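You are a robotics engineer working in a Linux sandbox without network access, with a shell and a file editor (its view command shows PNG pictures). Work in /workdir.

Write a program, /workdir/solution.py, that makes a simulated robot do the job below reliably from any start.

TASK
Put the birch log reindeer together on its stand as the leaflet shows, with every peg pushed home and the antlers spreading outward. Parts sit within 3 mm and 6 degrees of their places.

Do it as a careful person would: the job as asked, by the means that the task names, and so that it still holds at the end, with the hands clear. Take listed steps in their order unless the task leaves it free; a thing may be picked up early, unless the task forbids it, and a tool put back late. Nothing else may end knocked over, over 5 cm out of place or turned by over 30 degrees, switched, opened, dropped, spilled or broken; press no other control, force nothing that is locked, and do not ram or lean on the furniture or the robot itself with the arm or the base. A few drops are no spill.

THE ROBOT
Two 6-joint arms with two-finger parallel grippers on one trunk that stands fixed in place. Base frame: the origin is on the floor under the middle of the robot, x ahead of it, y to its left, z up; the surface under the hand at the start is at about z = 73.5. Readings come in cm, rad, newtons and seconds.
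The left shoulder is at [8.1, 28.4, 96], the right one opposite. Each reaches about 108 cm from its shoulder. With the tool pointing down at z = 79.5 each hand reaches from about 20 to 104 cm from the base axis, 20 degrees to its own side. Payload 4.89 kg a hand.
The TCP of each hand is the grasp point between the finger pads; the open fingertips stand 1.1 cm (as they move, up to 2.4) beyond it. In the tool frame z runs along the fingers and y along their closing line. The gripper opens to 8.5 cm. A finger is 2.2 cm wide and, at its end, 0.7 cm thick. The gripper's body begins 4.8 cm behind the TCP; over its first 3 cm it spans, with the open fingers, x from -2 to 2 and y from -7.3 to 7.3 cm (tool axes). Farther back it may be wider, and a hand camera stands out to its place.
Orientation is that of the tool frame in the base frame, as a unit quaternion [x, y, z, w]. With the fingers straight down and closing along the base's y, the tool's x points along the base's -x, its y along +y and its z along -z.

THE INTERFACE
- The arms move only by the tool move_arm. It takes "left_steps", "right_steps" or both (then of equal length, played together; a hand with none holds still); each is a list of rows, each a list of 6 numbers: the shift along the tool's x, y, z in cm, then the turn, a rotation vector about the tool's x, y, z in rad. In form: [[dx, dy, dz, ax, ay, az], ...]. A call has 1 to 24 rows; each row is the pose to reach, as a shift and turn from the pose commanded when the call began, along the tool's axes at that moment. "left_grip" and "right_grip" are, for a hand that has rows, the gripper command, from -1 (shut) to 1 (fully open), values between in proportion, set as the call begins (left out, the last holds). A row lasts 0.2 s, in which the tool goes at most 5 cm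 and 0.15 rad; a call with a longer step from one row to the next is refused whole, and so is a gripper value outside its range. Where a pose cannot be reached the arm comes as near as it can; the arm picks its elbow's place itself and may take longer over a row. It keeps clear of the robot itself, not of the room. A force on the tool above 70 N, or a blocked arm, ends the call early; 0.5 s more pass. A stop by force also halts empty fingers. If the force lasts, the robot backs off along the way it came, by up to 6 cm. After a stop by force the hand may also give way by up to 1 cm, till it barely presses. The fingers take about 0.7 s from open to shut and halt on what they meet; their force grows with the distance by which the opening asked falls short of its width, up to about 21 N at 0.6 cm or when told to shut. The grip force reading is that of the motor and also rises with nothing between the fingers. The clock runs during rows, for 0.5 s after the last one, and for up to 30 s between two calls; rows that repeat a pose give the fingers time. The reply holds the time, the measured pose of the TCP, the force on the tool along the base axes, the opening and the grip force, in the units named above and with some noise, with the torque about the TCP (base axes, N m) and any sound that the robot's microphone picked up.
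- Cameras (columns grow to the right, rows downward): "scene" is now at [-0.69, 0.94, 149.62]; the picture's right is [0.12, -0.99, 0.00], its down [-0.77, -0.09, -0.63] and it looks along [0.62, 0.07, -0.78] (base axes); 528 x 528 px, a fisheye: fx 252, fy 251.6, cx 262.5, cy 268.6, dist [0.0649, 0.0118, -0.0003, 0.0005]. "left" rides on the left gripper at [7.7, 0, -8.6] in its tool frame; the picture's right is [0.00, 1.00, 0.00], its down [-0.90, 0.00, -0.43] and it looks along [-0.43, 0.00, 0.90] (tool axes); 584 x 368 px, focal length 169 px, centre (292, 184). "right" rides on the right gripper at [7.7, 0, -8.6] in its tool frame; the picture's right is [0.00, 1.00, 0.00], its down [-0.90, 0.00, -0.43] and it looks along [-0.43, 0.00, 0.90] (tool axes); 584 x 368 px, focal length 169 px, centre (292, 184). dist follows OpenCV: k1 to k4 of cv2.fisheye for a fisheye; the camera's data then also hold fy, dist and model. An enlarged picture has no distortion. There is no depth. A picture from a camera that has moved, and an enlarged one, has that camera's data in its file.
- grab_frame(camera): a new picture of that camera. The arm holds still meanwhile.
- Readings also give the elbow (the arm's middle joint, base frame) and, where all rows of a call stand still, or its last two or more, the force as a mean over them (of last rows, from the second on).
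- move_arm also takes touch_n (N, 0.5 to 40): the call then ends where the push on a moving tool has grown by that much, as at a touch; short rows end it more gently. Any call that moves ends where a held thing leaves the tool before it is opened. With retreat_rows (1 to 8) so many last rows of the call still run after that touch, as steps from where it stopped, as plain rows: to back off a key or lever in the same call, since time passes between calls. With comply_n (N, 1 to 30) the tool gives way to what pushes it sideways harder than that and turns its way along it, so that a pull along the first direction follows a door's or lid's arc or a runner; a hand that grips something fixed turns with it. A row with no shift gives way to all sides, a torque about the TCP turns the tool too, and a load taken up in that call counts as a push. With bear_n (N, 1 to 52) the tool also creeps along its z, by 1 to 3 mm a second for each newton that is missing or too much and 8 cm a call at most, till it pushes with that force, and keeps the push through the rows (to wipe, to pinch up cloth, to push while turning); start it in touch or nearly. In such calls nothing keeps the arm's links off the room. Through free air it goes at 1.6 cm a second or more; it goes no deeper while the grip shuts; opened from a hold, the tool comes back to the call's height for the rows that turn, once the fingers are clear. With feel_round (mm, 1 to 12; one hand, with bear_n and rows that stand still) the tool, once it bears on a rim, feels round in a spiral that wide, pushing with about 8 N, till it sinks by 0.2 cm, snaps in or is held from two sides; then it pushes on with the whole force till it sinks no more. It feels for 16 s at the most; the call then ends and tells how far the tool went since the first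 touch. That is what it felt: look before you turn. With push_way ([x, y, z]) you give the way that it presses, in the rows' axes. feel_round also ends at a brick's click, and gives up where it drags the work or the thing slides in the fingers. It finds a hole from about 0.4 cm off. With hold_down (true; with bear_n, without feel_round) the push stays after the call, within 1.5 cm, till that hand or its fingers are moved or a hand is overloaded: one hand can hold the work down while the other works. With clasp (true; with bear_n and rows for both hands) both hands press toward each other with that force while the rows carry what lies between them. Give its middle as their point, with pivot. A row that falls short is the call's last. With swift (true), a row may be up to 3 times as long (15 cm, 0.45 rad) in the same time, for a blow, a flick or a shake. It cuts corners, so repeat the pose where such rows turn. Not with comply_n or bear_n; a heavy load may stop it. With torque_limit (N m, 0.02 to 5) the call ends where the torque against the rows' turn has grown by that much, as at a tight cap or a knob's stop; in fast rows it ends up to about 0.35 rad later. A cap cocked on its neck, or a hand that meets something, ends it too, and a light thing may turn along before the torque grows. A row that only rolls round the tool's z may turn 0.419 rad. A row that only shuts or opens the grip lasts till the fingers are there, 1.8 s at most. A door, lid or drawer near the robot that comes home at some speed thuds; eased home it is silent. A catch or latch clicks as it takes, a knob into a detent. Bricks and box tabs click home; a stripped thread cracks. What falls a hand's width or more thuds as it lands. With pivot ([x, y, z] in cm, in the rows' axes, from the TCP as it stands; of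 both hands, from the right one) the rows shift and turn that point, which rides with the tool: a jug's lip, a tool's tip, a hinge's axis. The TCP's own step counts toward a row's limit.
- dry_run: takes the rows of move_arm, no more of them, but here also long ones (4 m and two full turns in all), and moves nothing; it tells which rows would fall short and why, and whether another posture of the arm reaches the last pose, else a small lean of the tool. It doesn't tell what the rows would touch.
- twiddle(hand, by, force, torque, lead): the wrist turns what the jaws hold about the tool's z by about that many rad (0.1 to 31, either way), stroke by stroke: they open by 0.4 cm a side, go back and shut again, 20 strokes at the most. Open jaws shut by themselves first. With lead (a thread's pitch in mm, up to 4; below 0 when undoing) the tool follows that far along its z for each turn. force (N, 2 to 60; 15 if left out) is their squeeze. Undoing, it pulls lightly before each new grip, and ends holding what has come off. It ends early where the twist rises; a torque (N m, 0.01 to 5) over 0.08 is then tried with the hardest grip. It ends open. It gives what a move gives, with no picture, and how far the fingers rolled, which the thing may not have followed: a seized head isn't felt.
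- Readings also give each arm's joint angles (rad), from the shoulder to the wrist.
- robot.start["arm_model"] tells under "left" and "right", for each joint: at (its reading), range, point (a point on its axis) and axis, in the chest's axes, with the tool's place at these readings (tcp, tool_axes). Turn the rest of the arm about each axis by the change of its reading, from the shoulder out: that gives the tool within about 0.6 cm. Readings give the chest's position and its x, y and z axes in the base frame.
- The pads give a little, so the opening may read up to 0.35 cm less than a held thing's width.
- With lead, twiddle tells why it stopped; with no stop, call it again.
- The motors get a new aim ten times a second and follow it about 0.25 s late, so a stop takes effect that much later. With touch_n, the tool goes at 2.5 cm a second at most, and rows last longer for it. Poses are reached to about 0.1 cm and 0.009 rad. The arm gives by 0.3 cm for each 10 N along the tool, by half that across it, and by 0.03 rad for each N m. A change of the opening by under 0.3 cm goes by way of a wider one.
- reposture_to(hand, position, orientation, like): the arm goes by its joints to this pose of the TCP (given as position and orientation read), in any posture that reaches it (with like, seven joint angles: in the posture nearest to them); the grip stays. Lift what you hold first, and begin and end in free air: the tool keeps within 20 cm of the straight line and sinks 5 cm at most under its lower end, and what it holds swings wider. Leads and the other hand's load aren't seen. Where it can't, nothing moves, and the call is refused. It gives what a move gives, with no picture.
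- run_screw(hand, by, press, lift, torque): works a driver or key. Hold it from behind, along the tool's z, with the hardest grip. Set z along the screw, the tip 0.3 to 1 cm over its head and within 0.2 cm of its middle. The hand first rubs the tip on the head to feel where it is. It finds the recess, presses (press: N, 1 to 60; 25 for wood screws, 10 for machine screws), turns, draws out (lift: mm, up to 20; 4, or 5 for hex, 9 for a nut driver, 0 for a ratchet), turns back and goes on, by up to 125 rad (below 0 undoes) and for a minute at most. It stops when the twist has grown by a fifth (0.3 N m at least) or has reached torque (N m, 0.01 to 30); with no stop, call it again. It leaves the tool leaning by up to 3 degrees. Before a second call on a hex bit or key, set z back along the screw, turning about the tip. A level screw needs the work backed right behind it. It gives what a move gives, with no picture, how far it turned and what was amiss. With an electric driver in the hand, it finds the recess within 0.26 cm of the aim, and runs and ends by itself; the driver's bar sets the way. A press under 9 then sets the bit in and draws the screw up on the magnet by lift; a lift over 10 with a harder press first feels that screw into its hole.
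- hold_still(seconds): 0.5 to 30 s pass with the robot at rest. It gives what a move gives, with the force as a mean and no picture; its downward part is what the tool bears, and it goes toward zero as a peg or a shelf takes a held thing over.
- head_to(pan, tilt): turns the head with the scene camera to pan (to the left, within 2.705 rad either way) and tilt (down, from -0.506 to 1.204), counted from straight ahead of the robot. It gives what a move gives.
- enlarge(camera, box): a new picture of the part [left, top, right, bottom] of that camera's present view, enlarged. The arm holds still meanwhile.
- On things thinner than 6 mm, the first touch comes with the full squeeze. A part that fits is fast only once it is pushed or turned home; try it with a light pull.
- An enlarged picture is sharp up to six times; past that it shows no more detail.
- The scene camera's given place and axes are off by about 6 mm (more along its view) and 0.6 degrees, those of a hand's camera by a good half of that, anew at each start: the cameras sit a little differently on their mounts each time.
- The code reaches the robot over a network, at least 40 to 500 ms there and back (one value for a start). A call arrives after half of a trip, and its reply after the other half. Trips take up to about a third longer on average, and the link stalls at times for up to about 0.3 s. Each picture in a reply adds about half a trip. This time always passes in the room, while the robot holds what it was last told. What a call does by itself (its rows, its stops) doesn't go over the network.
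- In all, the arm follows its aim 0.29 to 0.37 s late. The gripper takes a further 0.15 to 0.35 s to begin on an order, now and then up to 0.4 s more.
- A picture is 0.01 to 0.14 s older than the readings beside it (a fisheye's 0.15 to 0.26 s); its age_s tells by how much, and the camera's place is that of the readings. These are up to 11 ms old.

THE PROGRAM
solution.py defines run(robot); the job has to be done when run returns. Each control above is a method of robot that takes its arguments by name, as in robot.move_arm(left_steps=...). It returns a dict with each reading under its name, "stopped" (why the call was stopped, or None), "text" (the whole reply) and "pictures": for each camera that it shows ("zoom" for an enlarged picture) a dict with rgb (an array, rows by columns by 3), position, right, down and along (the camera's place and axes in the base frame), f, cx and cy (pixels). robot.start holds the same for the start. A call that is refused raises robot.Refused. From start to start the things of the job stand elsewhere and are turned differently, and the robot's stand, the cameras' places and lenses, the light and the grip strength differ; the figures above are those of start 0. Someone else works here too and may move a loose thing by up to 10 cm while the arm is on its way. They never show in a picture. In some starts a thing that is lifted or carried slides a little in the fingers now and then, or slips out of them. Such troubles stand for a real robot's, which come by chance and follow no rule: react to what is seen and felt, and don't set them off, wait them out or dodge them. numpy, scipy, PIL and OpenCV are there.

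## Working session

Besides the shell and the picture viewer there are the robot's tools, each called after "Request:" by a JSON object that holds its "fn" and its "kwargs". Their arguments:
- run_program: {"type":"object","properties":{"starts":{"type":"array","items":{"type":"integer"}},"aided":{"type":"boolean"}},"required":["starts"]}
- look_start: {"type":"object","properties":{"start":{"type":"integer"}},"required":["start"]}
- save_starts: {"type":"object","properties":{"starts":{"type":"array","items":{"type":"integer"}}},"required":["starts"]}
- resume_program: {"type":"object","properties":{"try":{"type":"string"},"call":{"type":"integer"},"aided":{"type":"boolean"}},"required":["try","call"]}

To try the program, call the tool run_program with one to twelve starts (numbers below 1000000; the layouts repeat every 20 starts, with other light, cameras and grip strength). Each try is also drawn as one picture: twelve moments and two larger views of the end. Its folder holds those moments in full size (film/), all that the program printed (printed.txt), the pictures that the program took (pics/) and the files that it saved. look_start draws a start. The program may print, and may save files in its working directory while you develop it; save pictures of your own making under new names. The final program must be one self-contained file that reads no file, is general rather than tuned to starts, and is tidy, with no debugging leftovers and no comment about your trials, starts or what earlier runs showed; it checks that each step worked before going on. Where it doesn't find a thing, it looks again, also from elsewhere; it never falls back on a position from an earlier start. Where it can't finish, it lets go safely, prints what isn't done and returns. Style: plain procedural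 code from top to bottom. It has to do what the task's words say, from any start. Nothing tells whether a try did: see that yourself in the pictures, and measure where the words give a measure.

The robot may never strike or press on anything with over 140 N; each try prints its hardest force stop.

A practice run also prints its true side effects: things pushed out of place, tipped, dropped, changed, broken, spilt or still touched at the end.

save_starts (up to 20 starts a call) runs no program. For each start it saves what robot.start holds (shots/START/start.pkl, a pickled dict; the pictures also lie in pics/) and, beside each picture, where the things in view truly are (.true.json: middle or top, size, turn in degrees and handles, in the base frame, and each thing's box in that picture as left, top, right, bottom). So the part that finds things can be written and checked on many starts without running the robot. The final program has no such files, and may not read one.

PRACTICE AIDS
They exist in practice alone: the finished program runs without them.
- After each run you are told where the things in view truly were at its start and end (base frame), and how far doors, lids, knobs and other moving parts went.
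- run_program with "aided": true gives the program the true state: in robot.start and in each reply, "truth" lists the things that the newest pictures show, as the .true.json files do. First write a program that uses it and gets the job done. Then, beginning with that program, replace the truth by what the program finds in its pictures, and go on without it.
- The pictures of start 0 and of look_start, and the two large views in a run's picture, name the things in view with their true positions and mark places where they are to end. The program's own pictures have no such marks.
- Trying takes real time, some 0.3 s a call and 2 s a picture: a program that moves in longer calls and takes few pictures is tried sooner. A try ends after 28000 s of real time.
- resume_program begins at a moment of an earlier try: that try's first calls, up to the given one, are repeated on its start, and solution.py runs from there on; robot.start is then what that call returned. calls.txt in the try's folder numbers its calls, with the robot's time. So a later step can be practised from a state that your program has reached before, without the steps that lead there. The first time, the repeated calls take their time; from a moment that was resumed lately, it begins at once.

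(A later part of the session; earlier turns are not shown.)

View /workdir/pics/a.png

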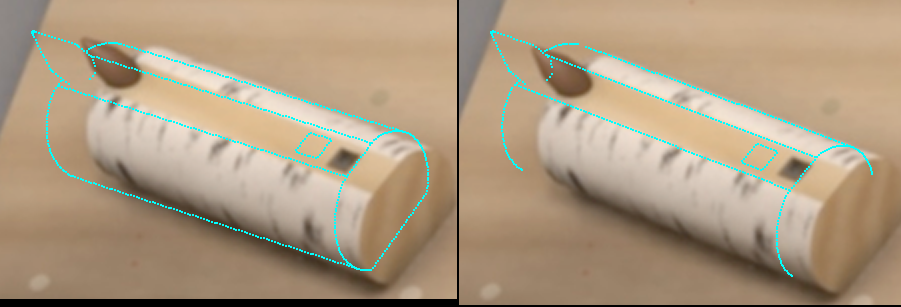

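```bash
cd /workdir && ls && cat build.sh debug_tail.py ed.py && cat src/10_geometry.py src/20_parts.py
```

```text
__pycache__
base.py
build.sh
cal0.py
cal1.py
cal2.py
cal_start0.pkl
debug_tail.py
dev.py
dev2.py
ed.py
exp.py
geo.py
geo1.py
geo2.py
geo3.py
geo4.py
geo5.py
lay.py
mont.py
ms.py
pics
runs
see.py
shots
solution.py
src
src_old
start0
t1.py
t2.py
t3.py
t4.py
#!/bin/bash
cd /workdir
if [ "$1" = final ]; then cat src/*.py > solution.py; else cat src/*.py debug_tail.py $1 > solution.py; fi
python -m py_compile solution.py && wc -l solution.py


# ======== development only
import pickle as _pk, time as _tm, traceback as _tb
np.set_printoptions(precision=2, suppress=True, linewidth=200)
_D = dict(job=None, log=open("log.txt", "w"), n=0, views=[], fits=[], t0=_tm.time(), calls=0)
def _log(*a):
    j = _D["job"]
    print("%6.1f %5.0f #%d" % (j.reading["t"] if j else 0, _tm.time() - _D["t0"], _D["calls"]), *a, file=_D["log"], flush=True)
def _p(T):
    if T is None: return None
    r = as_row(T); return np.r_[r[:3], np.degrees(r[3:])]
def _tp(T): return _p(placed_at(T @ inverse(DOWN), T[:3, 3]))
def _wrap(name, before=None, after=None):
    f = globals()[name]
    def g(*a, **k):
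        if before: before(*a, **k)
        try: r = f(*a, **k)
        except Trouble as e:
            _log("  !!", name, e); raise
        if after: after(r, *a, **k)
        return r
    globals()[name] = g
def _after_call(r, job, control, **k):
    _D["calls"] += 1
    if control == "move_arm":
        h = "left" if "left_steps" in k else "right"
        _log("   move", h, len(k[h + "_steps"]), {x: k[x] for x in k if "steps" not in x}, _tp(tool_pose(job, h)), "F", r[h + "_force"], "w", r[h + "_gripper_width"], "STOP " + str(r["stopped"]) if r["stopped"] else "", [l for l in r["text"].split("\n") if "sound" in l or "heard" in l or "short" in l] or "")
    if control == "dry_run" and "fall short" in r["text"]: _log("   dry", r["text"][:260].replace("\n", " "))
    if "truth" in r: _D["truth"] = r["truth"]
def _after_picture(v, job, camera, points=None):
    v["id"] = len(_D["views"])
    _D["views"].append(dict({k: x for k, x in v.items() if k not in ("image", "hiders")}, cam=camera, jpg=cv2.imencode(".jpg", v["image"].clip(0, 255).astype(np.uint8), [cv2.IMWRITE_JPEG_QUALITY, 97])[1],
        hands=[(opening(job, h), tool_pose(job, h)) for h in HANDS], poses=dict(job.poses), truth=_D.pop("truth", None)))
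    _log("   pic", v["id"], camera, "f", round(v["f"]))
def _name(form): return next((n for n, k in _D["job"].kinds.items() if k.form is form), "hole")
def _after_fit(r, form, guess, views, spread, slack=0.3):
    if _D.get("inner"): return
    _note(r, form, guess, views)
def _note(r, form, guess, views):
    n = _name(form)
    if n == "hole": return
    _D["fits"].append(dict(name=n, pose=r[0], guess=guess, score=r[1], views=[(v["id"], v["carrier"]) for v in views]))
    _log("   fit%d" % (len(_D["fits"]) - 1), n, [v["id"] for v in views], "%.2f" % r[1], _p(views[0]["carrier"] @ r[0]), "d", np.r_[change_between(guess, r[0])[:3], np.degrees(change_between(guess, r[0])[3:])])
def _after_best(r, form, guesses, views, *a):
    _D["inner"] = False; _note(r, form, guesses[0], views)
def _tr(name):
    return [(t["centre"], t["yaw"], t["tilt"]) for t in (_D["views"][-1]["truth"] or []) if name in t["name"]]
_wrap("new_job", after=lambda r, robot: _D.update(job=r))
_wrap("call", after=_after_call)
_wrap("picture", after=_after_picture)
_wrap("fit", after=_after_fit)
_wrap("best_fit", before=lambda *a: _D.update(inner=True), after=_after_best)
_wrap("least_squares", after=lambda r, *a, **k: _log("calib", r.x * np.r_[[1, 1, 1, 57, 57, 57] * 2, 1, 1, 1, 57], "rms", r.fun[:-12].std().round(2), np.abs(r.fun[:-12]).reshape(-1, 8).max(1)))
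for _n in ("mount", "pick", "push_home", "let_go", "seek", "seek_with", "watch", "park", "look_down_on", "close_in_on", "set_down", "inspect"):
    if _n in globals(): _wrap(_n, before=(lambda n: lambda job, *a, **k: _log(n, *[x for x in a if isinstance(x, str)]))(_n))
_wrap("sits_right", after=lambda r, job, name: _log("sits", name, r, _p(inverse(seat_of(job, name)) @ job.poses[name]), "plan", _p(inverse(planned_pose(job, name)) @ job.poses[name])))
_run = run
def run(robot):
    try: _run(robot)
    except Exception: _tb.print_exc()
    finally:
        _log("end"); _pk.dump(dict(views=_D["views"], fits=_D["fits"]), open("dbg.pkl", "wb"))
def sub(f,*pairs):
    f='/workdir/src/'+[x for x in __import__('os').listdir('/workdir/src') if x.startswith(str(f))][0]
    s=open(f).read()
    for a,b in zip(pairs[::2],pairs[1::2]):
        assert s.count(a)==1,(f,s.count(a),a)
        s=s.replace(a,b)
    open(f,'w').write(s)
"""Puts the birch log reindeer together on its stand: legs, body, neck, head, antlers, nose.

The head camera finds the things on the board. The hand cameras are calibrated on the stand's holes and then
place each part by fitting its outline to their pictures. One hand carries a part while the other watches from
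the side, so that peg and hole are lined up by sight before the peg is pushed home.

Lengths are in cm, angles in degrees unless said otherwise, and poses are 4 x 4 matrices.
"""
from itertools import product
from types import SimpleNamespace

import cv2
import numpy as np
from scipy.ndimage import maximum_filter
from scipy.optimize import least_squares
from scipy.spatial import ConvexHull
from scipy.spatial.transform import Rotation

# ---------------------------------------------------------------- poses

UP = np.array([0.0, 0.0, 1.0])


def shift(x=0.0, y=0.0, z=0.0):
    pose = np.eye(4)
    pose[:3, 3] = x, y, z
    return pose


def turn(x=0.0, y=0.0, z=0.0):
    """The pose that turns by a rotation vector."""
    pose = np.eye(4)
    pose[:3, :3] = cv2.Rodrigues(np.radians([x, y, z]))[0]
    return pose


def inverse(pose):
    back = np.eye(4)
    back[:3, :3] = pose[:3, :3].T
    back[:3, 3] = -pose[:3, :3].T @ pose[:3, 3]
    return back


def apply(pose, points):
    return np.asarray(points, float) @ pose[:3, :3].T + pose[:3, 3]


def as_row(pose):
    """A pose as its shift and its rotation vector in rad."""
    return np.r_[pose[:3, 3], Rotation.from_matrix(pose[:3, :3]).as_rotvec()]


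def from_row(row):
    return shift(*row[:3]) @ turn(*np.degrees(row[3:]))


def placed_at(pose, point):
    moved = pose.copy()
    moved[:3, 3] = point
    return moved


def nudged(pose, change):
    """A pose shifted and turned about its own origin by a row, along the axes of the frame it is given in."""
    return placed_at(from_row(change) @ pose, pose[:3, 3] + change[:3])


def change_between(start, end):
    """The row by which one pose has to be nudged to become another."""
    return np.r_[end[:3, 3] - start[:3, 3], as_row(end @ inverse(start))[3:]]


def apart(a, b):
    """How far two poses differ: (cm, degrees)."""
    cosine = (np.trace(a[:3, :3].T @ b[:3, :3]) - 1) / 2
    return np.linalg.norm(a[:3, 3] - b[:3, 3]), np.degrees(np.arccos(np.clip(cosine, -1, 1)))


def unit(vectors):
    return vectors / np.maximum(np.linalg.norm(vectors, axis=-1, keepdims=True), 1e-9)


def angle_between(a, b):
    return np.degrees(np.arccos(np.clip(unit(a) @ unit(b), -1, 1)))


def righting(way, to):
    """The least turn that brings one direction to another."""
    axis = np.cross(way, to)
    return turn(*angle_between(way, to) * (unit(axis) if np.linalg.norm(axis) > 1e-6 else np.array([1.0, 0.0, 0.0])))


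# ---------------------------------------------------------------- shapes: convex solids and drawn lines


def box(x, y, z):
    return np.array(list(product(x, y, z)), float)


def ring(radius, z=0.0, sides=32):
    angles = (np.arange(sides) + 0.5) * 2 * np.pi / sides
    return np.c_[radius * np.cos(angles), radius * np.sin(angles), np.full(sides, z)]


def oblong(half_x, half_y, z=0.0):
    return np.array([[-half_x, -half_y, z], [half_x, -half_y, z], [half_x, half_y, z], [-half_x, half_y, z]])


def turned_wood(*profile, sides=32):
    """A round piece from its radii and heights."""
    return np.vstack([ring(radius, z, sides) for radius, z in profile])


def solid(points):
    """A convex solid as its face planes and a ball around it."""
    middle = (points.min(axis=0) + points.max(axis=0)) / 2
    return {"planes": np.unique(np.round(ConvexHull(points).equations, 4), axis=0), "middle": middle,
            "radius": np.linalg.norm(points - middle, axis=1).max()}


def height_over(piece, points):
    """How far points lie outside a solid at least; below 0 inside it."""
    return (points @ piece["planes"][:, :3].T + piece["planes"][:, 3]).max(axis=1)


def hull_edges(points):
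    """The edges of a convex piece: their ends and the normals of the two faces that meet there."""
    hull = ConvexHull(points)
    normals = hull.equations[:, :3]
    return [(*points[np.delete(hull.simplices[i], k)], normals[i], normals[j])
            for i, neighbours in enumerate(hull.neighbors) for k, j in enumerate(neighbours)
            if j > i and normals[i] @ normals[j] < 0.99999]


def edge_samples(edges, spacing):
    """Rows of place, direction, the two face normals and length, spread along edges."""
    samples = []
    for a, b, first, second in edges:
        length = np.linalg.norm(b - a)
        count = max(1, round(length / spacing))
        places = a + np.outer((np.arange(count) + 0.5) / count, b - a)
        samples.append(np.c_[places, np.tile(np.r_[(b - a) / length, first, second, length / count], (count, 1))])
    return np.vstack(samples)


def shape(pieces, lines=(), spacing=0.12):
    """A thing made of convex pieces, with lines (points, face normal) drawn on them, as points along its edges."""
    solids = [solid(points) for points in pieces]
    drawn = [(a, b, normal, normal) for points, normal in lines
             for a, b in (zip(points, np.roll(points, -1, axis=0)) if len(points) > 2 else [points])]
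    samples = edge_samples([edge for points in pieces for edge in hull_edges(points)] + drawn, spacing)
    points, first, second = samples[:, 0:3], samples[:, 6:9], samples[:, 9:12]
    probes = points[np.unique(np.round(points / (3 * spacing)), axis=0, return_index=True)[1]]
    bend = (first * second).sum(axis=1)

    def filled(offset):
        return np.any([height_over(piece, points + offset) < 0 for piece in solids], axis=0)

    flush = filled(0.03 * unit(first - 2 * second)) | filled(0.03 * unit(second - 2 * first))
    keep = ~(flush & (np.abs(bend) < 0.9) & ~filled(0.03 * first) & ~filled(0.03 * second))
    corners = np.vstack(pieces)
    return {"points": points[keep], "along": samples[keep, 3:6], "first": first[keep], "second": second[keep],
            "sharp": ((bend < 0.9) | (bend > 0.999999))[keep], "length": samples[keep, 12], "solids": solids,
            "probes": np.vstack([probes, corners]), "corners": corners, **solid(corners)}


def hidden(points, eye, form):
    """Which points lie behind a shape, as seen from the eye; all in the shape's frame."""
    behind = np.zeros(len(points), bool)
    rays = eye - points
    ways = unit(rays)
    for piece in form["solids"]:
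        near = np.flatnonzero(np.linalg.norm(np.cross(ways, piece["middle"] - eye), axis=1) < piece["radius"])
        if len(near):
            height = points[near] @ piece["planes"][:, :3].T + piece["planes"][:, 3] + 0.015
            slope = rays[near] @ piece["planes"][:, :3].T
            slope[np.abs(slope) < 1e-9] = 1e-9
            enters = np.where(slope < 0, -height / slope, 0.0).max(axis=1).clip(min=0.0)
            leaves = np.where(slope > 0, -height / slope, 1.0).min(axis=1).clip(max=1.0)
            behind[near] |= leaves > enters
    return behind


def covered(points, eye, bodies):
    """Which points lie behind one of the bodies (shape, pose), as seen from the eye."""
    behind = np.zeros(len(points), bool)
    ways = unit(points - eye)
    for form, pose in bodies:
        near = np.linalg.norm(np.cross(ways, apply(pose, form["middle"]) - eye), axis=1) < form["radius"]
        if near.any():
            back = inverse(pose)
            behind[near] |= hidden(apply(back, points[near]), apply(back, eye), form)
    return behind


def room_for_points(points, form, most):
    """The gap between points and a shape, in the shape's frame; no more than most is told."""
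    for piece in form["solids"]:
        near = points[np.linalg.norm(points - piece["middle"], axis=1) < piece["radius"] + max(most, 0)]
        if len(near):
            most = min(most, height_over(piece, near).min())
    return most


def room_between(movers, bodies, most=2.0):
    """The least gap between two lists of bodies (shape, pose); no more than most is told."""
    for (form, pose), (other, its_pose) in product(movers, bodies):
        relative = inverse(its_pose) @ pose
        if height_over(other, apply(relative, [form["middle"]]))[0] < form["radius"] + most:
            most = room_for_points(apply(relative, form["probes"]), other, most)
            most = room_for_points(apply(inverse(relative), other["probes"]), form, most)
    return most


# ---------------------------------------------------------------- the kit
# The board's frame lies on its top under the stand, with x toward the reindeer's tail. A part's frame lies on
# the face that meets its host, and every part goes in along its own -z.

DOWN = turn(y=180)
TABLE_HEIGHT, BOARD_THICKNESS, STAND_HEIGHT = 73.5, 0.9, 2.0
BOARD_EDGES = np.array([[-44, 44], [-22, 35.5]])
LEG_HOLES = np.array([[-4, 1.15, 0], [4, 1.15, 0], [-4, -1.15, 0], [4, -1.15, 0]], float)


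def square_peg(half_x, half_y, foot, tip, chamfer=0.08):
    shoulder = tip - chamfer * np.sign(tip - foot)
    return np.vstack([oblong(half_x, half_y, foot), oblong(half_x, half_y, shoulder),
                      oblong(half_x - chamfer, half_y - chamfer, tip)])


def planed_log(half_length, radius, axis, top):
    """A round log along x that is planed flat below and above."""
    angles = np.linspace(np.arcsin(-axis / radius), np.arcsin((top - axis) / radius), 17)
    return np.array([[x, side * radius * np.cos(angle), axis + radius * np.sin(angle)]
                     for x in (-half_length, half_length) for side in (-1, 1) for angle in angles])


def strip(half_length, half_width, z):
    """The borders of the bare wood along a log's flat."""
    return [(box((-half_length, half_length), [y], [z]), UP if z else -UP) for y in (-half_width, half_width)]


def over_board(points):
    """Which points, in the board's frame, lie over it."""
    return np.all((points[..., :2] > BOARD_EDGES[:, 0]) & (points[..., :2] < BOARD_EDGES[:, 1]), axis=-1)


def board_shape():
    slab = box(*BOARD_EDGES, (-BOARD_THICKNESS, 0))
    leg_rack, antler_rack = box((16.1, 33.9), (5.6, 8.4), (0, 1.6)), box((24, 32), (-8.4, -5.6), (0, 1.4))
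    neck_holder, nose_block = box((14.6, 17.4), (-8.4, -5.6), (0, 1.4)), box((-31, -28.6), (-8.2, -5.8), (0, 3.4))
    return shape([slab, leg_rack, antler_rack, neck_holder, nose_block], spacing=0.3)


def leaflet_shape():
    """The leaning card with its prop, from the middle of its lower front edge."""
    return shape([np.vstack([box((-21, 21), (0, 19.3), [0]), box((-21, 21), (14, 15), [26.5])])], spacing=0.3)


def stand_shape():
    disc = turned_wood((1, -STAND_HEIGHT), (1, 0), sides=48) * [8.92, 5.59, 1]
    bark = ring(1, sides=48) * [8.5, 5.32, 1]
    return shape([disc], [(bark, UP)] + [(ring(0.41) + hole, UP) for hole in LEG_HOLES])


def leg_shape():
    pegs = turned_wood((0.27, -1.07), (0.39, -0.95), (0.39, 6.95), (0.27, 7.07), sides=24)
    return shape([turned_wood((0.8, 0), (0.8, 6), sides=24), pegs])


def body_shape():
    tail = apply(shift(5.82, 0, 4.54) @ turn(y=33), turned_wood((0.4, -0.4), (0.67, 0), (0.66, 0.66), (0.05, 2.05), sides=16))
    holes = [(oblong(0.47, 0.47, 4.4) + [-4.3, 0, 0], UP)] + [(ring(0.43) + hole, -UP) for hole in LEG_HOLES]
    return shape([planed_log(6.25, 2.7, 1.9, 4.4), tail], holes + strip(6.25, 0.82, 4.4))


def neck_shape():
    barrel = turned_wood((1.15, 0), (1.15, 2.3))
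    return shape([barrel, square_peg(0.45, 0.45, 0, -1.03), square_peg(0.45, 0.45, 2.3, 3.33)], spacing=0.08)


def head_shape():
    ear = turned_wood((0.18, 0), (0.48, 0.5), (0.1, 1.44), sides=16)
    ears = [apply(shift(2.5, side * 1.65, 2.4) @ turn(x=-60 * side), ear) for side in (-1, 1)]
    holes = [(oblong(0.37, 0.38, 3.3) + [1.53, side * 0.63, 0], UP) for side in (-1, 1)]
    holes += [(oblong(0.48, 0.48) + [0.5, 0, 0], -UP),
              (apply(shift(-3.1, 0, 1.41) @ turn(y=90), ring(0.32)), np.array([-1.0, 0.0, 0.0]))]
    return shape([planed_log(3.1, 2.0, 1.65, 3.3)] + ears, holes + strip(3.1, 0.91, 3.3) + strip(3.1, 0.91, 0))


def antler_shape():
    """Flat in y, spreading toward x."""

    def tine(*ends):
        return np.array([[x + a, y, z + b] for x, z in ends for a, b, _ in ring(0.39, sides=12) for y in (-0.3, 0.3)])

    fork, crown = (0.375, 1.75), (1.875, 3.5)
    stem = np.vstack([oblong(0.4, 0.3), tine(fork)])
    return shape([square_peg(0.35, 0.3, 0, -0.98), stem, tine(fork, crown), tine((0.68, 2.3), (0.465, 4.65)),
                  tine(crown, (2.575, 6.15)), tine(crown, (3.98, 4.25))], spacing=0.08)


def nose_shape():
    ball = turned_wood(*[(0.87 * np.cos(a), 0.87 + 0.87 * np.sin(a)) for a in np.linspace(-1.5, 1.5, 13)], sides=24)
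    return shape([ball, turned_wood((0.28, 0.3), (0.28, -1.42), (0.2, -1.52), sides=24)], spacing=0.08)


def spins(count):
    return [turn(z=360 * step / count) for step in range(count)]


def with_flips(turns, length):
    return turns + [shift(z=length) @ DOWN @ each for each in turns]


def resting_poses(form, middle, alike):
    """The poses over a floor in which a shape with this centre of mass stays put, the upright one first."""
    planes = form["planes"]
    heights = -(planes[:, :3] @ middle + planes[:, 3])
    rests, downs = [], []
    for i in np.argsort(planes[:, 2]):
        down = planes[i, :3]
        stable = heights[i] < heights.min() + 1.1 and height_over(form, np.array([middle + heights[i] * down]))[0] < 0.003
        if stable and all(angle_between(down, each[:3, :3] @ known) > 14 for known in downs for each in alike):
            downs.append(down)
            rests.append(shift(z=heights[i]) @ righting(down, -UP) @ shift(*-middle))
    return rests


def kind(form, tint, middle, alike, peg=0.0, grips=()):
    """A sort of thing.

    alike are the turns that leave it looking the same, and peg is how deep it goes into its host. A grip is a
    tool pose on the part, the part's width there, how far the fingertips reach past it, and a rank.
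    """
    middle = np.array(middle, float)
    return SimpleNamespace(form=form, tint=tint, middle=middle, alike=alike, peg=peg, grips=list(grips),
                           rests=resting_poses(form, middle, alike))


def kit():
    """The sorts of things on the board."""
    leg_grips = [(spin @ shift(z=z) @ DOWN, 1.6, 1.3, 0.0) for spin in spins(24)[:12] for z in (4.9, 1.1)]
    body_grips = [(shift(x, 0, 1.9) @ DOWN, 5.4, 1.1, abs(x)) for x in (0, -1.5, 1.5)]
    neck_grips = [(spin @ shift(z=z) @ DOWN, 2.3, 0.85, abs(z - 1.15)) for spin in spins(24)[:12] for z in (1.15, 0.75, 1.55)]
    head_grips = [(shift(0.2, 0, 1.65) @ DOWN, 4.0, 1.1, 0.0), (shift(z=1.65) @ turn(z=90) @ DOWN, 6.2, 1.1, 1.0)]
    antler_grips = [(shift(1.1, 0, 3.1) @ DOWN, 0.6, 1.3, 0.0), (shift(0.2, 0, 0.9) @ turn(z=90) @ DOWN, 0.8, 0.5, 2.0)]
    nose_grips = [(spin @ shift(z=1.3) @ DOWN, 1.74, 0.9, 0.0) for spin in spins(24)[:12]]
    return {
        "board": kind(board_shape(), "dark", (0, 0, 0), spins(1)),
        "leaflet": kind(leaflet_shape(), "bark", (0, 9, 8), spins(1)),
        "stand": kind(stand_shape(), "dark", (0, 0, -1), spins(2)),
        "leg": kind(leg_shape(), "bark", (0, 0, 3), with_flips(spins(24), 6), 1.07, leg_grips),
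        "body": kind(body_shape(), "bark", (0, 0, 2.1), spins(1), 1.07, body_grips),
        "neck": kind(neck_shape(), "red", (0, 0, 1.15), with_flips(spins(4), 2.3), 1.03, neck_grips),
        "head": kind(head_shape(), "bark", (0, 0, 1.65), spins(1), 1.03, head_grips),
        "antler": kind(antler_shape(), "dark", (1.3, 0, 2.9), spins(1), 0.98, antler_grips),
        "nose": kind(nose_shape(), "red", (0, 0, 0.6), spins(24), 1.52, nose_grips),
    }


def leaflet_steps():
    """The parts in the leaflet's order: (name, sort, host, seat on the host, seat in the board's holders)."""
    steps = [(f"leg {i + 1}", "leg", "stand", shift(*hole), shift(17.5 + 5 * i, 7, 1.6)) for i, hole in enumerate(LEG_HOLES)]
    return steps + [
        ("body", "body", "stand", shift(z=6.0), None),
        ("neck", "neck", "body", shift(-4.3, 0, 4.4), None),
        ("head", "head", "neck", shift(-0.5, 0, 2.3), None),
        ("first antler", "antler", "head", shift(1.53, 0.63, 3.3) @ turn(z=90), shift(30.5, -7, 1.2) @ turn(z=90)),
        ("second antler", "antler", "head", shift(1.53, -0.63, 3.3) @ turn(z=-90), shift(25.5, -7, 1.2) @ turn(z=-90)),
        ("nose", "nose", "head", shift(-3.1, 0, 1.41) @ turn(y=-90), shift(-31.08, -7, 2.38) @ turn(y=-90)),
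    ]
```

```bash
cd /workdir && cat src/30_vision.py src/40_arms.py
```

```text
# ---------------------------------------------------------------- outlines in pictures
# A view holds a camera's pose, focal length, centre and size, the bodies that stand in its sight, and its image.
# The poses fitted in a view are given in the frame of its carrier: the base, or the tool that holds the part.


def project(view, points):
    """Pixel places (column, row) of points in a view."""
    local = apply(inverse(view["pose"]), points)
    return local[..., :2] / np.maximum(local[..., 2:], 0.1) * view["f"] + view["centre"]


def in_frame(view, places, border=4):
    return np.all((places > border) & (places < view["size"] - 1 - border), axis=-1)


def read_pixels(image, places):
    places = np.asarray(places, np.float32)
    return cv2.remap(image, places[..., 0], places[..., 1], cv2.INTER_LINEAR, borderMode=cv2.BORDER_REPLICATE)


def outline(form, pose, view):
    """The visible edge points of a shape in its own frame, the way across each edge and the length it stands for."""
    eye = apply(inverse(pose), view["pose"][:3, 3])
    sight = unit(eye - form["points"])
    first, second = (sight * form["first"]).sum(axis=1), (sight * form["second"]).sum(axis=1)
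    keep = np.flatnonzero(np.where(form["sharp"], np.maximum(first, second) > 0.05, first * second < 0))
    keep = keep[in_frame(view, project(view, apply(pose, form["points"][keep])))]
    keep = keep[~hidden(form["points"][keep], eye, form)]
    keep = keep[~covered(apply(pose, form["points"][keep]), view["pose"][:3, 3], view["hiders"])]
    across = np.cross(form["along"][keep], sight[keep])
    length = form["length"][keep] * np.linalg.norm(across, axis=1)
    rounded = np.cross(np.cross(sight[keep], form["first"][keep] + form["second"][keep]), sight[keep])
    return form["points"][keep], unit(np.where(form["sharp"][keep, None], across, rounded)), length


def edge_normals(view, points, across):
    """Pixel places of edge points, the unit normals of the edges there, and pixels per cm along these."""
    places = project(view, points)
    tangents = np.cross(unit(points - view["pose"][:3, 3]), across)
    normals = unit(project(view, points + 0.01 * tangents) - places)[:, ::-1] * [1, -1]
    scale = ((project(view, points + 0.01 * across) - places) * normals).sum(axis=1) / 0.01
    return places, normals * np.sign(scale)[:, None], np.abs(scale)


def edge_strength(change):
    """How strong an edge is from the relative change of colour over it; hue counts more than shade."""
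    shade = change.mean(axis=-1)
    return np.hypot(shade, 2.5 * np.linalg.norm(change - shade[..., None], axis=-1))


def clearness(strength):
    return strength ** 2 / (strength ** 2 + 0.05 ** 2)


def edges_near(view, places, normals, reach):
    """Edges in the picture along the normals: their distances in pixels and how clear they are (0 to 1)."""
    steps = np.arange(-reach - 2, reach + 3, dtype=float)
    profiles = read_pixels(view["image"], places[:, None] + steps[None, :, None] * normals[:, None])
    strength = edge_strength((profiles[:, 2:] - profiles[:, :-2]) / 2 / (cv2.blur(profiles, (7, 1))[:, 1:-1] + 12))
    before, here, after = strength[:, :-2], strength[:, 1:-1], strength[:, 2:]
    peak = (here >= before) & (here > after)
    distance = steps[2:-2] + np.where(peak, 0.5 * (after - before) / np.maximum(2 * here - before - after, 1e-6), 0)
    return distance, np.where(peak, clearness(here), 0.0)


def edge_equations(form, pose, view, slack):
    """For each visible edge point: the way to its edge, a weight, the edge's support, its length and the Jacobian."""
    carrier = view["carrier"]
    points, across, length = outline(form, carrier @ pose, view)
    if len(points) < 3:
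        return np.zeros((0, 10))
    points, across = apply(pose, points), across @ pose[:3, :3].T
    places, normals, scale = edge_normals(view, apply(carrier, points), across @ carrier[:3, :3].T)
    width = np.maximum(slack * scale, 1.0)[:, None]
    distance, clear = edges_near(view, places, normals, int(min(2.5 * np.median(width), 60)) + 1)
    support = clear * np.exp(-0.5 * (distance / width) ** 2)
    offset = (support ** 2 * distance).sum(axis=1) / ((support ** 2).sum(axis=1) + 1e-12) / scale
    best = support.max(axis=1)
    weight = best * length / 0.3 * (scale / width[:, 0]) ** 2
    return np.c_[offset, weight, best, length, across, np.cross(points - pose[:3, 3], across)]


def fit(form, guess, views, spread, slack=0.3):
    """The pose near a guess at which a shape's outline lies on the views' edges, and how well it does (0 to 1).

    spread is how far the guess may be off: three shifts and three turns. slack is how far from the outline
    edges are looked for at first.
    """
    firmness = np.diag(1 / np.maximum(np.r_[spread[:3], np.radians(spread[3:])], 1e-5) ** 2)
    pose = guess
    while True:
        for _ in range(3):
            terms = np.vstack([edge_equations(form, pose, view, slack) for view in views])
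            if len(terms) < 12:
                return guess, 0.0
            (offset, weight, support, length), jacobian = terms[:, :4].T, terms[:, 4:]
            normal = jacobian.T @ (weight[:, None] * jacobian) + firmness
            pull = jacobian.T @ (weight * offset) - firmness @ change_between(guess, pose)
            pose = nudged(pose, np.linalg.solve(normal, pull))
        if slack <= 0.031:
            return pose, support @ length / length.sum()
        slack = max(0.03, slack * 0.6)


def best_fit(form, guesses, views, spread, slack=0.3):
    return max((fit(form, guess, views, spread, slack) for guess in guesses), key=lambda found: found[1])


def edge_maps(view, point, cell):
    """A view coarsened to about two pixels a cell, with maps of how clear an edge is for eight normals."""
    depth = apply(inverse(view["pose"]), point)[2]
    scale = min(1.0, 2.5 / cell * depth / view["f"])
    image = cv2.resize(view["image"], None, fx=scale, fy=scale, interpolation=cv2.INTER_AREA)
    level = cv2.blur(image, (5, 5)) + 12
    along_x, along_y = (cv2.Sobel(image, -1, *order, scale=1 / 8) / level for order in ((1, 0), (0, 1)))
    strength = np.array([edge_strength(along_x * np.cos(a) + along_y * np.sin(a)) for a in np.arange(8) * np.pi / 8])
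    strongest = strength.max(axis=0) + 1e-6
    maps = clearness(strongest) * (strength / strongest) ** 6
    maps = np.array([cv2.GaussianBlur(cv2.dilate(each, np.ones((3, 3))), (0, 0), 0.8) for each in maps])
    return dict(view, f=view["f"] * scale, centre=(view["centre"] + 0.5) * scale - 0.5,
                size=np.array(image.shape[1::-1])), maps


def slide_outlines(form, poses, view, reach, cell, count):
    """Slides each pose about on its level to where its outline meets the most edges; gives the best few."""
    coarse, maps = edge_maps(view, poses[0][:3, 3], cell)
    span = np.arange(-reach, reach + cell / 2, cell)
    offsets = box(span, span, [0])
    ranked = []
    for pose in poses:
        points, across, length = outline(form, pose, dict(coarse, hiders=[]))
        if len(points) < 12:
            continue
        sample = np.searchsorted(np.cumsum(length), (np.arange(100) + 0.5) / 100 * length.sum())
        points = apply(pose, points[sample])
        normals = edge_normals(coarse, points, across[sample] @ pose[:3, :3].T)[1]
        layers = np.round(np.arctan2(normals[:, 1], normals[:, 0]) / (np.pi / 8)).astype(int) % 8
        places = project(coarse, offsets[:, None] + points)
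        columns, rows = np.moveaxis(np.clip(np.round(places), 0, coarse["size"] - 1).astype(int), -1, 0)
        scores = (maps[layers, rows, columns] * in_frame(coarse, places, 0)).mean(axis=1)
        ranked.append((scores.max(), shift(*offsets[scores.argmax()]) @ pose))
    return [pose for _, pose in sorted(ranked, key=lambda entry: -entry[0])[:count]]


def tinted_spots(view, board, tint, size):
    """Places on and around the board where the picture differs from the ground by a tint, the likeliest first."""
    cell = 0.4
    xs, ys = np.arange(-56, 56, cell), np.arange(-26, 42, cell)
    grid = box(xs, ys, [0.05])
    on_board = over_board(grid).reshape(len(xs), len(ys))
    grid = apply(board, grid)
    places = project(view, grid)
    known = (covered(grid, view["pose"][:3, 3], view["hiders"]) | ~in_frame(view, places)).reshape(on_board.shape)
    if not np.any(on_board & ~known):
        return []
    colours = read_pixels(view["image"], places.reshape(len(xs), len(ys), 2))
    ground = cv2.medianBlur(colours.clip(0, 255).astype(np.uint8), 45).astype(np.float32)
    ground[on_board] = np.median(colours[on_board & ~known], axis=0)
    red, green, blue = np.moveaxis(np.log((colours + 8) / (ground + 8)), -1, 0)
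    likeness = {"bark": np.min([(blue - red) / 0.25, (0.9 - blue + red) / 0.2, (blue + 0.1) / 0.3], axis=0),
                "red": (red - green - 0.15) / 0.4, "dark": -(red + 0.35) / 0.4}[tint].clip(0, 1)
    likeness = likeness * np.where(on_board, 1.0, 0.25) * ~maximum_filter(known, 3)
    likeness = cv2.GaussianBlur(likeness, (0, 0), size / cell / 3)
    peaks = np.flatnonzero((likeness == maximum_filter(likeness, int(2 * size / cell))) & (likeness > 0.04))
    return grid[peaks[np.argsort(-likeness.ravel()[peaks])]]


# ---------------------------------------------------------------- the arms

HANDS = ("left", "right")
OTHER = {"left": "right", "right": "left"}
WIDEST = 8.5
CAMERA_PLACE = np.array([7.7, 0.0, -8.7])
CAMERA_AXES = turn(y=-25.56) @ turn(z=90)
TRAVEL_ROOM = 1.2
SIDE_ROOM = 58.0  # how far from the board's middle the links may swing: a wall may stand beside the table


class Trouble(Exception):
    """A step has not worked."""


def call(job, control, **arguments):
    """Calls a control of the robot and keeps the newest readings."""
    try:
        reply = getattr(job.robot, control)(**arguments)
    except job.robot.Refused as refusal:
        raise Trouble(f"{control} was refused: {refusal}") from refusal
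    if "left_position" in reply:
        job.reading = reply
    return reply


def tool_pose(job, hand):
    pose = shift(*job.reading[hand + "_position"])
    pose[:3, :3] = Rotation.from_quat(job.reading[hand + "_orientation"]).as_matrix()
    return pose


def opening(job, hand):
    return job.reading[hand + "_gripper_width"]


def lean(pose):
    """How far a tool is from pointing straight down."""
    return np.degrees(np.arccos(np.clip(-pose[2, 2], -1, 1)))


def fingertip(width):
    """How far the fingertips stand beyond the TCP at an opening."""
    return np.sqrt(5.7 ** 2 - (width / 2 - 0.55) ** 2) - 3.23


def gripper_shape(job, width):
    """The hand with its camera and wrist at an opening."""
    width = round(float(np.clip(width, 0, WIDEST)), 1)
    if width not in job.grippers:
        half, tip = width / 2, fingertip(width)
        finger = [box((-1.1, 1.1), (half, half + 0.72), (tip - 3.9, tip)),
                  box((-0.9, 0.9), (half + 0.7, half + 1.5), (tip - 4.2, tip - 0.7)),
                  np.vstack([box((-1.95, 1.95), (half + 0.1, half + 1.7), [tip - 3.9]),
                             box((-1.95, 1.95), (0.6, min(half + 4.5, 7.3)), (tip - 7.3, -8.0))])]
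        hand = [box((-2, 2), (-3, 3), (-8, -4.8)), turned_wood((4.3, -7.8), (4.8, -30), sides=12),
                box((3.5, 9.3), (-1.6, 1.6), (-13, -8.9))]
        job.grippers[width] = shape(finger + [piece * [1, -1, 1] for piece in finger] + hand, spacing=0.2)
    return job.grippers[width]


def things(job, *left_out):
    """The things that stand where they were last seen, as bodies (shape, pose)."""
    return [(job.kinds[name].form, pose) for name, pose in job.poses.items() if name not in left_out]


def hand_bodies(job, hand, pose=None):
    """A hand and what it holds, where it is or at a pose."""
    pose = tool_pose(job, hand) if pose is None else pose
    bodies = [(gripper_shape(job, opening(job, hand)), pose)]
    if job.held and job.held.hand == hand:
        bodies.append((job.kinds[job.held.name].form, pose @ job.held.pose))
    return bodies


def room(job, movers, bodies):
    """The least gap between bodies that move and the others, the table included."""
    lowest = min(apply(pose, form["corners"])[:, 2].min() for form, pose in movers)
    return room_between(movers, bodies, min(2.0, lowest - TABLE_HEIGHT))


def read_arm(start, hand):
    """An arm's joints in the base frame."""
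    model = start["arm_model"][hand]
    chest = shift(*start["chest position"])
    chest[:3, :3] = np.transpose(start["chest axes"])
    tool = shift(*model["tcp"])
    tool[:3, :3] = Rotation.from_matrix(np.transpose(model["tool_axes"])).as_matrix()
    return SimpleNamespace(at=np.array(model["at"]), limits=np.array(model["range"]), tool=chest @ tool,
                           points=apply(chest, model["point"]), axes=unit(np.array(model["axis"])) @ chest[:3, :3].T)


def arm_posture(arm, joints):
    """The tool's pose and each joint's point and axis at these joint angles."""
    motion, points, axes = np.eye(4), [], []
    for point, axis, angle in zip(arm.points, arm.axes, joints - arm.at):
        points.append(apply(motion, point))
        axes.append(motion[:3, :3] @ axis)
        step = turn(*np.degrees(angle * axis))
        motion = motion @ placed_at(step, point - step[:3, :3] @ point)
    return motion @ arm.tool, np.array(points), np.array(axes)


def joints_for(arm, joints, target):
    """The joint angles next to the given ones that put the tool at a pose, or None."""
    for _ in range(25):
        tool, points, axes = arm_posture(arm, joints)
        miss = change_between(tool, target) * [1, 1, 1, 30, 30, 30]
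        if np.linalg.norm(miss) < 0.2:
            return joints
        jacobian = np.c_[np.cross(axes, tool[:3, 3] - points), 30 * axes].T
        step = jacobian.T @ np.linalg.solve(jacobian @ jacobian.T + 2 * np.eye(6), miss)
        joints = joints + step / max(1.0, np.abs(step).max() / 0.4)
    return None


def posture_is_free(job, arm, joints, bodies):
    """Whether joint angles keep off their limits and the wrist's dead point, and the links off bodies and walls."""
    moving = arm.limits[:, 1] > arm.limits[:, 0]
    if np.any(moving & ((joints < arm.limits[:, 0] + 0.1) | (joints > arm.limits[:, 1] - 0.1))):
        return False
    _, points, axes = arm_posture(arm, joints)
    if np.linalg.norm(np.cross(axes[4], axes[6])) < 0.35:
        return False
    corners = [points[3], points[4], points[5], points[5] + axes[5] * ((points[6] - points[5]) @ axes[5])]
    links = np.vstack([np.linspace(a, b, 6) for a, b in zip(corners, corners[1:])])
    if "board" in job.poses and np.abs(apply(inverse(job.poses["board"]), links)[:, 0]).max() > SIDE_ROOM:
        return False
    return links[:, 2].min() > TABLE_HEIGHT + 9 and all(
        room_for_points(apply(inverse(pose), links), form, 8.0) > 7.0 for form, pose in bodies)


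def in_reach(job, hand, pose, bodies):
    """Whether an arm can hold its tool at a pose."""
    arm = job.arms[hand]
    joints = joints_for(arm, arm.at, pose)
    if joints is None:
        return False
    return posture_is_free(job, arm, np.r_[joints[:-1], (joints[-1] + np.pi) % (2 * np.pi) - np.pi], bodies)


def leg_of_way(start, end, step, twist, long_way=False):
    """Poses from one to another, at most a step (cm) and a twist (rad) apart, easing in and out."""
    change = change_between(start, end)
    if long_way:
        change[3:] -= 2 * np.pi * unit(change[3:])
    count = int(np.ceil(max(1.5 * np.linalg.norm(change[:3]) / step, np.linalg.norm(change[3:]) / twist, 1)))
    return [nudged(start, np.r_[change[:3] * part ** 2 * (3 - 2 * part), change[3:] * part])
            for part in np.arange(1, count + 1) / count]


def way_is_free(job, hand, legs):
    """Whether a hand, its load and its arm pass all things along legs (start, end, long way, room needed)."""
    arm, joints = job.arms[hand], np.array(job.reading[hand + "_joint angles"])
    bodies = things(job) + hand_bodies(job, OTHER[hand])
    for start, end, long_way, needed in legs:
        for pose in leg_of_way(start, end, 2.0, 0.2, long_way):
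            joints = joints_for(arm, joints, pose)
            if joints is None or not posture_is_free(job, arm, joints, bodies):
                return False
            if room(job, hand_bodies(job, hand, pose), bodies) < needed:
                return False
    return True


def robot_agrees(job, hand, poses):
    """Whether the robot itself expects to reach these poses one after another."""
    back = inverse(tool_pose(job, hand))
    picked = sorted(set(np.linspace(0, len(poses) - 1, 12).round().astype(int)))
    reply = call(job, "dry_run", **{hand + "_steps": [as_row(back @ poses[i]).tolist() for i in picked]})
    return "fall short" not in reply["text"]


def find_way(job, hand, target, onward=None):
    """Poses that take a hand to a target clear of all things, straight or over the top; None if there are none."""
    start = tool_pose(job, hand)
    bodies = things(job) + hand_bodies(job, OTHER[hand])
    leaving, arriving = (min(TRAVEL_ROOM, room(job, hand_bodies(job, hand, pose), bodies) - 0.1) for pose in (start, target))
    distance, twist = apart(start, target)
    if arriving < 0.1:
        return None
    for long_way in (False, True) if twist > 20 else (False,):
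        ways = [[(start, target, long_way, min(leaving, arriving) if distance < 3 and twist < 20 else TRAVEL_ROOM)]]
        for rise in (0, 4, 9, 15, 24):
            height = max(start[2, 3], target[2, 3]) + rise
            up, over = (placed_at(pose, [pose[0, 3], pose[1, 3], height]) for pose in (start, target))
            ways.append([(start, up, False, leaving), (up, over, long_way, TRAVEL_ROOM), (over, target, False, arriving)])
        for legs in ways:
            if way_is_free(job, hand, legs):
                poses = [pose for a, b, around, _ in legs for pose in leg_of_way(a, b, 4.5, 0.14, around)]
                if distance < 3 and twist < 20 and onward is None:
                    return poses
                if robot_agrees(job, hand, poses + ([] if onward is None else [onward])):
                    return poses
                break
    return None


def follow(job, hand, poses, **options):
    """Moves a hand through poses; gives the reason if it was stopped on the way."""
    while poses:
        now = tool_pose(job, hand)
        distance, twist = apart(now, job.aims[hand])
        back = inverse(now if distance < 1.0 and twist < 2.0 else job.aims[hand])
        now_poses, poses = poses[:20], poses[20:]
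        if poses:
            back = inverse(job.aims[hand]) if distance > 0.15 else back
        rows = [as_row(back @ pose).tolist() for pose in now_poses]
        stopped = call(job, "move_arm", **{hand + "_steps": rows}, **options)["stopped"]
        job.aims[hand] = tool_pose(job, hand) if stopped else now_poses[-1]
        if stopped:
            return stopped
    return None


def slide(job, hand, target, step=1.0, **options):
    """Moves a hand straight to a pose near by; gives the reason if it was stopped."""
    poses = leg_of_way(tool_pose(job, hand), target, step, 0.08)
    return follow(job, hand, poses, **options)


def set_opening(job, hand, width):
    """Opens or shuts the fingers where the hand stands."""
    if width == 0 or abs(opening(job, hand) - width) > 0.15:
        grip = float(np.clip(2 * width / WIDEST - 1, -1, 1))
        call(job, "move_arm", **{hand + "_steps": [[0.0] * 6], hand + "_grip": grip})


def check_hold(job):
    """Makes sure that the part in hand is still between the fingers."""
    held = job.held
    if held and opening(job, held.hand) < min(held.width - 0.45, 0.6 * held.width + 0.1) + 0.15 * (held.width < 1):
        job.held = None
        raise Trouble(f"the {held.name} has left the fingers")


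def take_way(job, hand, poses):
    stopped = follow(job, hand, poses)
    check_hold(job)
    if stopped or apart(tool_pose(job, hand), poses[-1])[0] > 1.0:
        raise Trouble(f"the {hand} hand did not get to its place: {stopped or 'it fell short'}")


def travel(job, hand, target):
    poses = find_way(job, hand, target)
    if poses is None:
        raise Trouble(f"there is no free way for the {hand} hand")
    take_way(job, hand, poses)


def park(job, hand):
    """Takes a hand up and out to its own side, out of the other's way and the head camera's sight."""
    side = 1 if hand == "left" else -1
    out = max(32, 40 + side * job.poses["board"][1, 3]) if "board" in job.poses else 32
    place = shift(46, side * out, 109) @ DOWN
    if apart(tool_pose(job, hand), place)[0] > 2:
        travel(job, hand, place)
```

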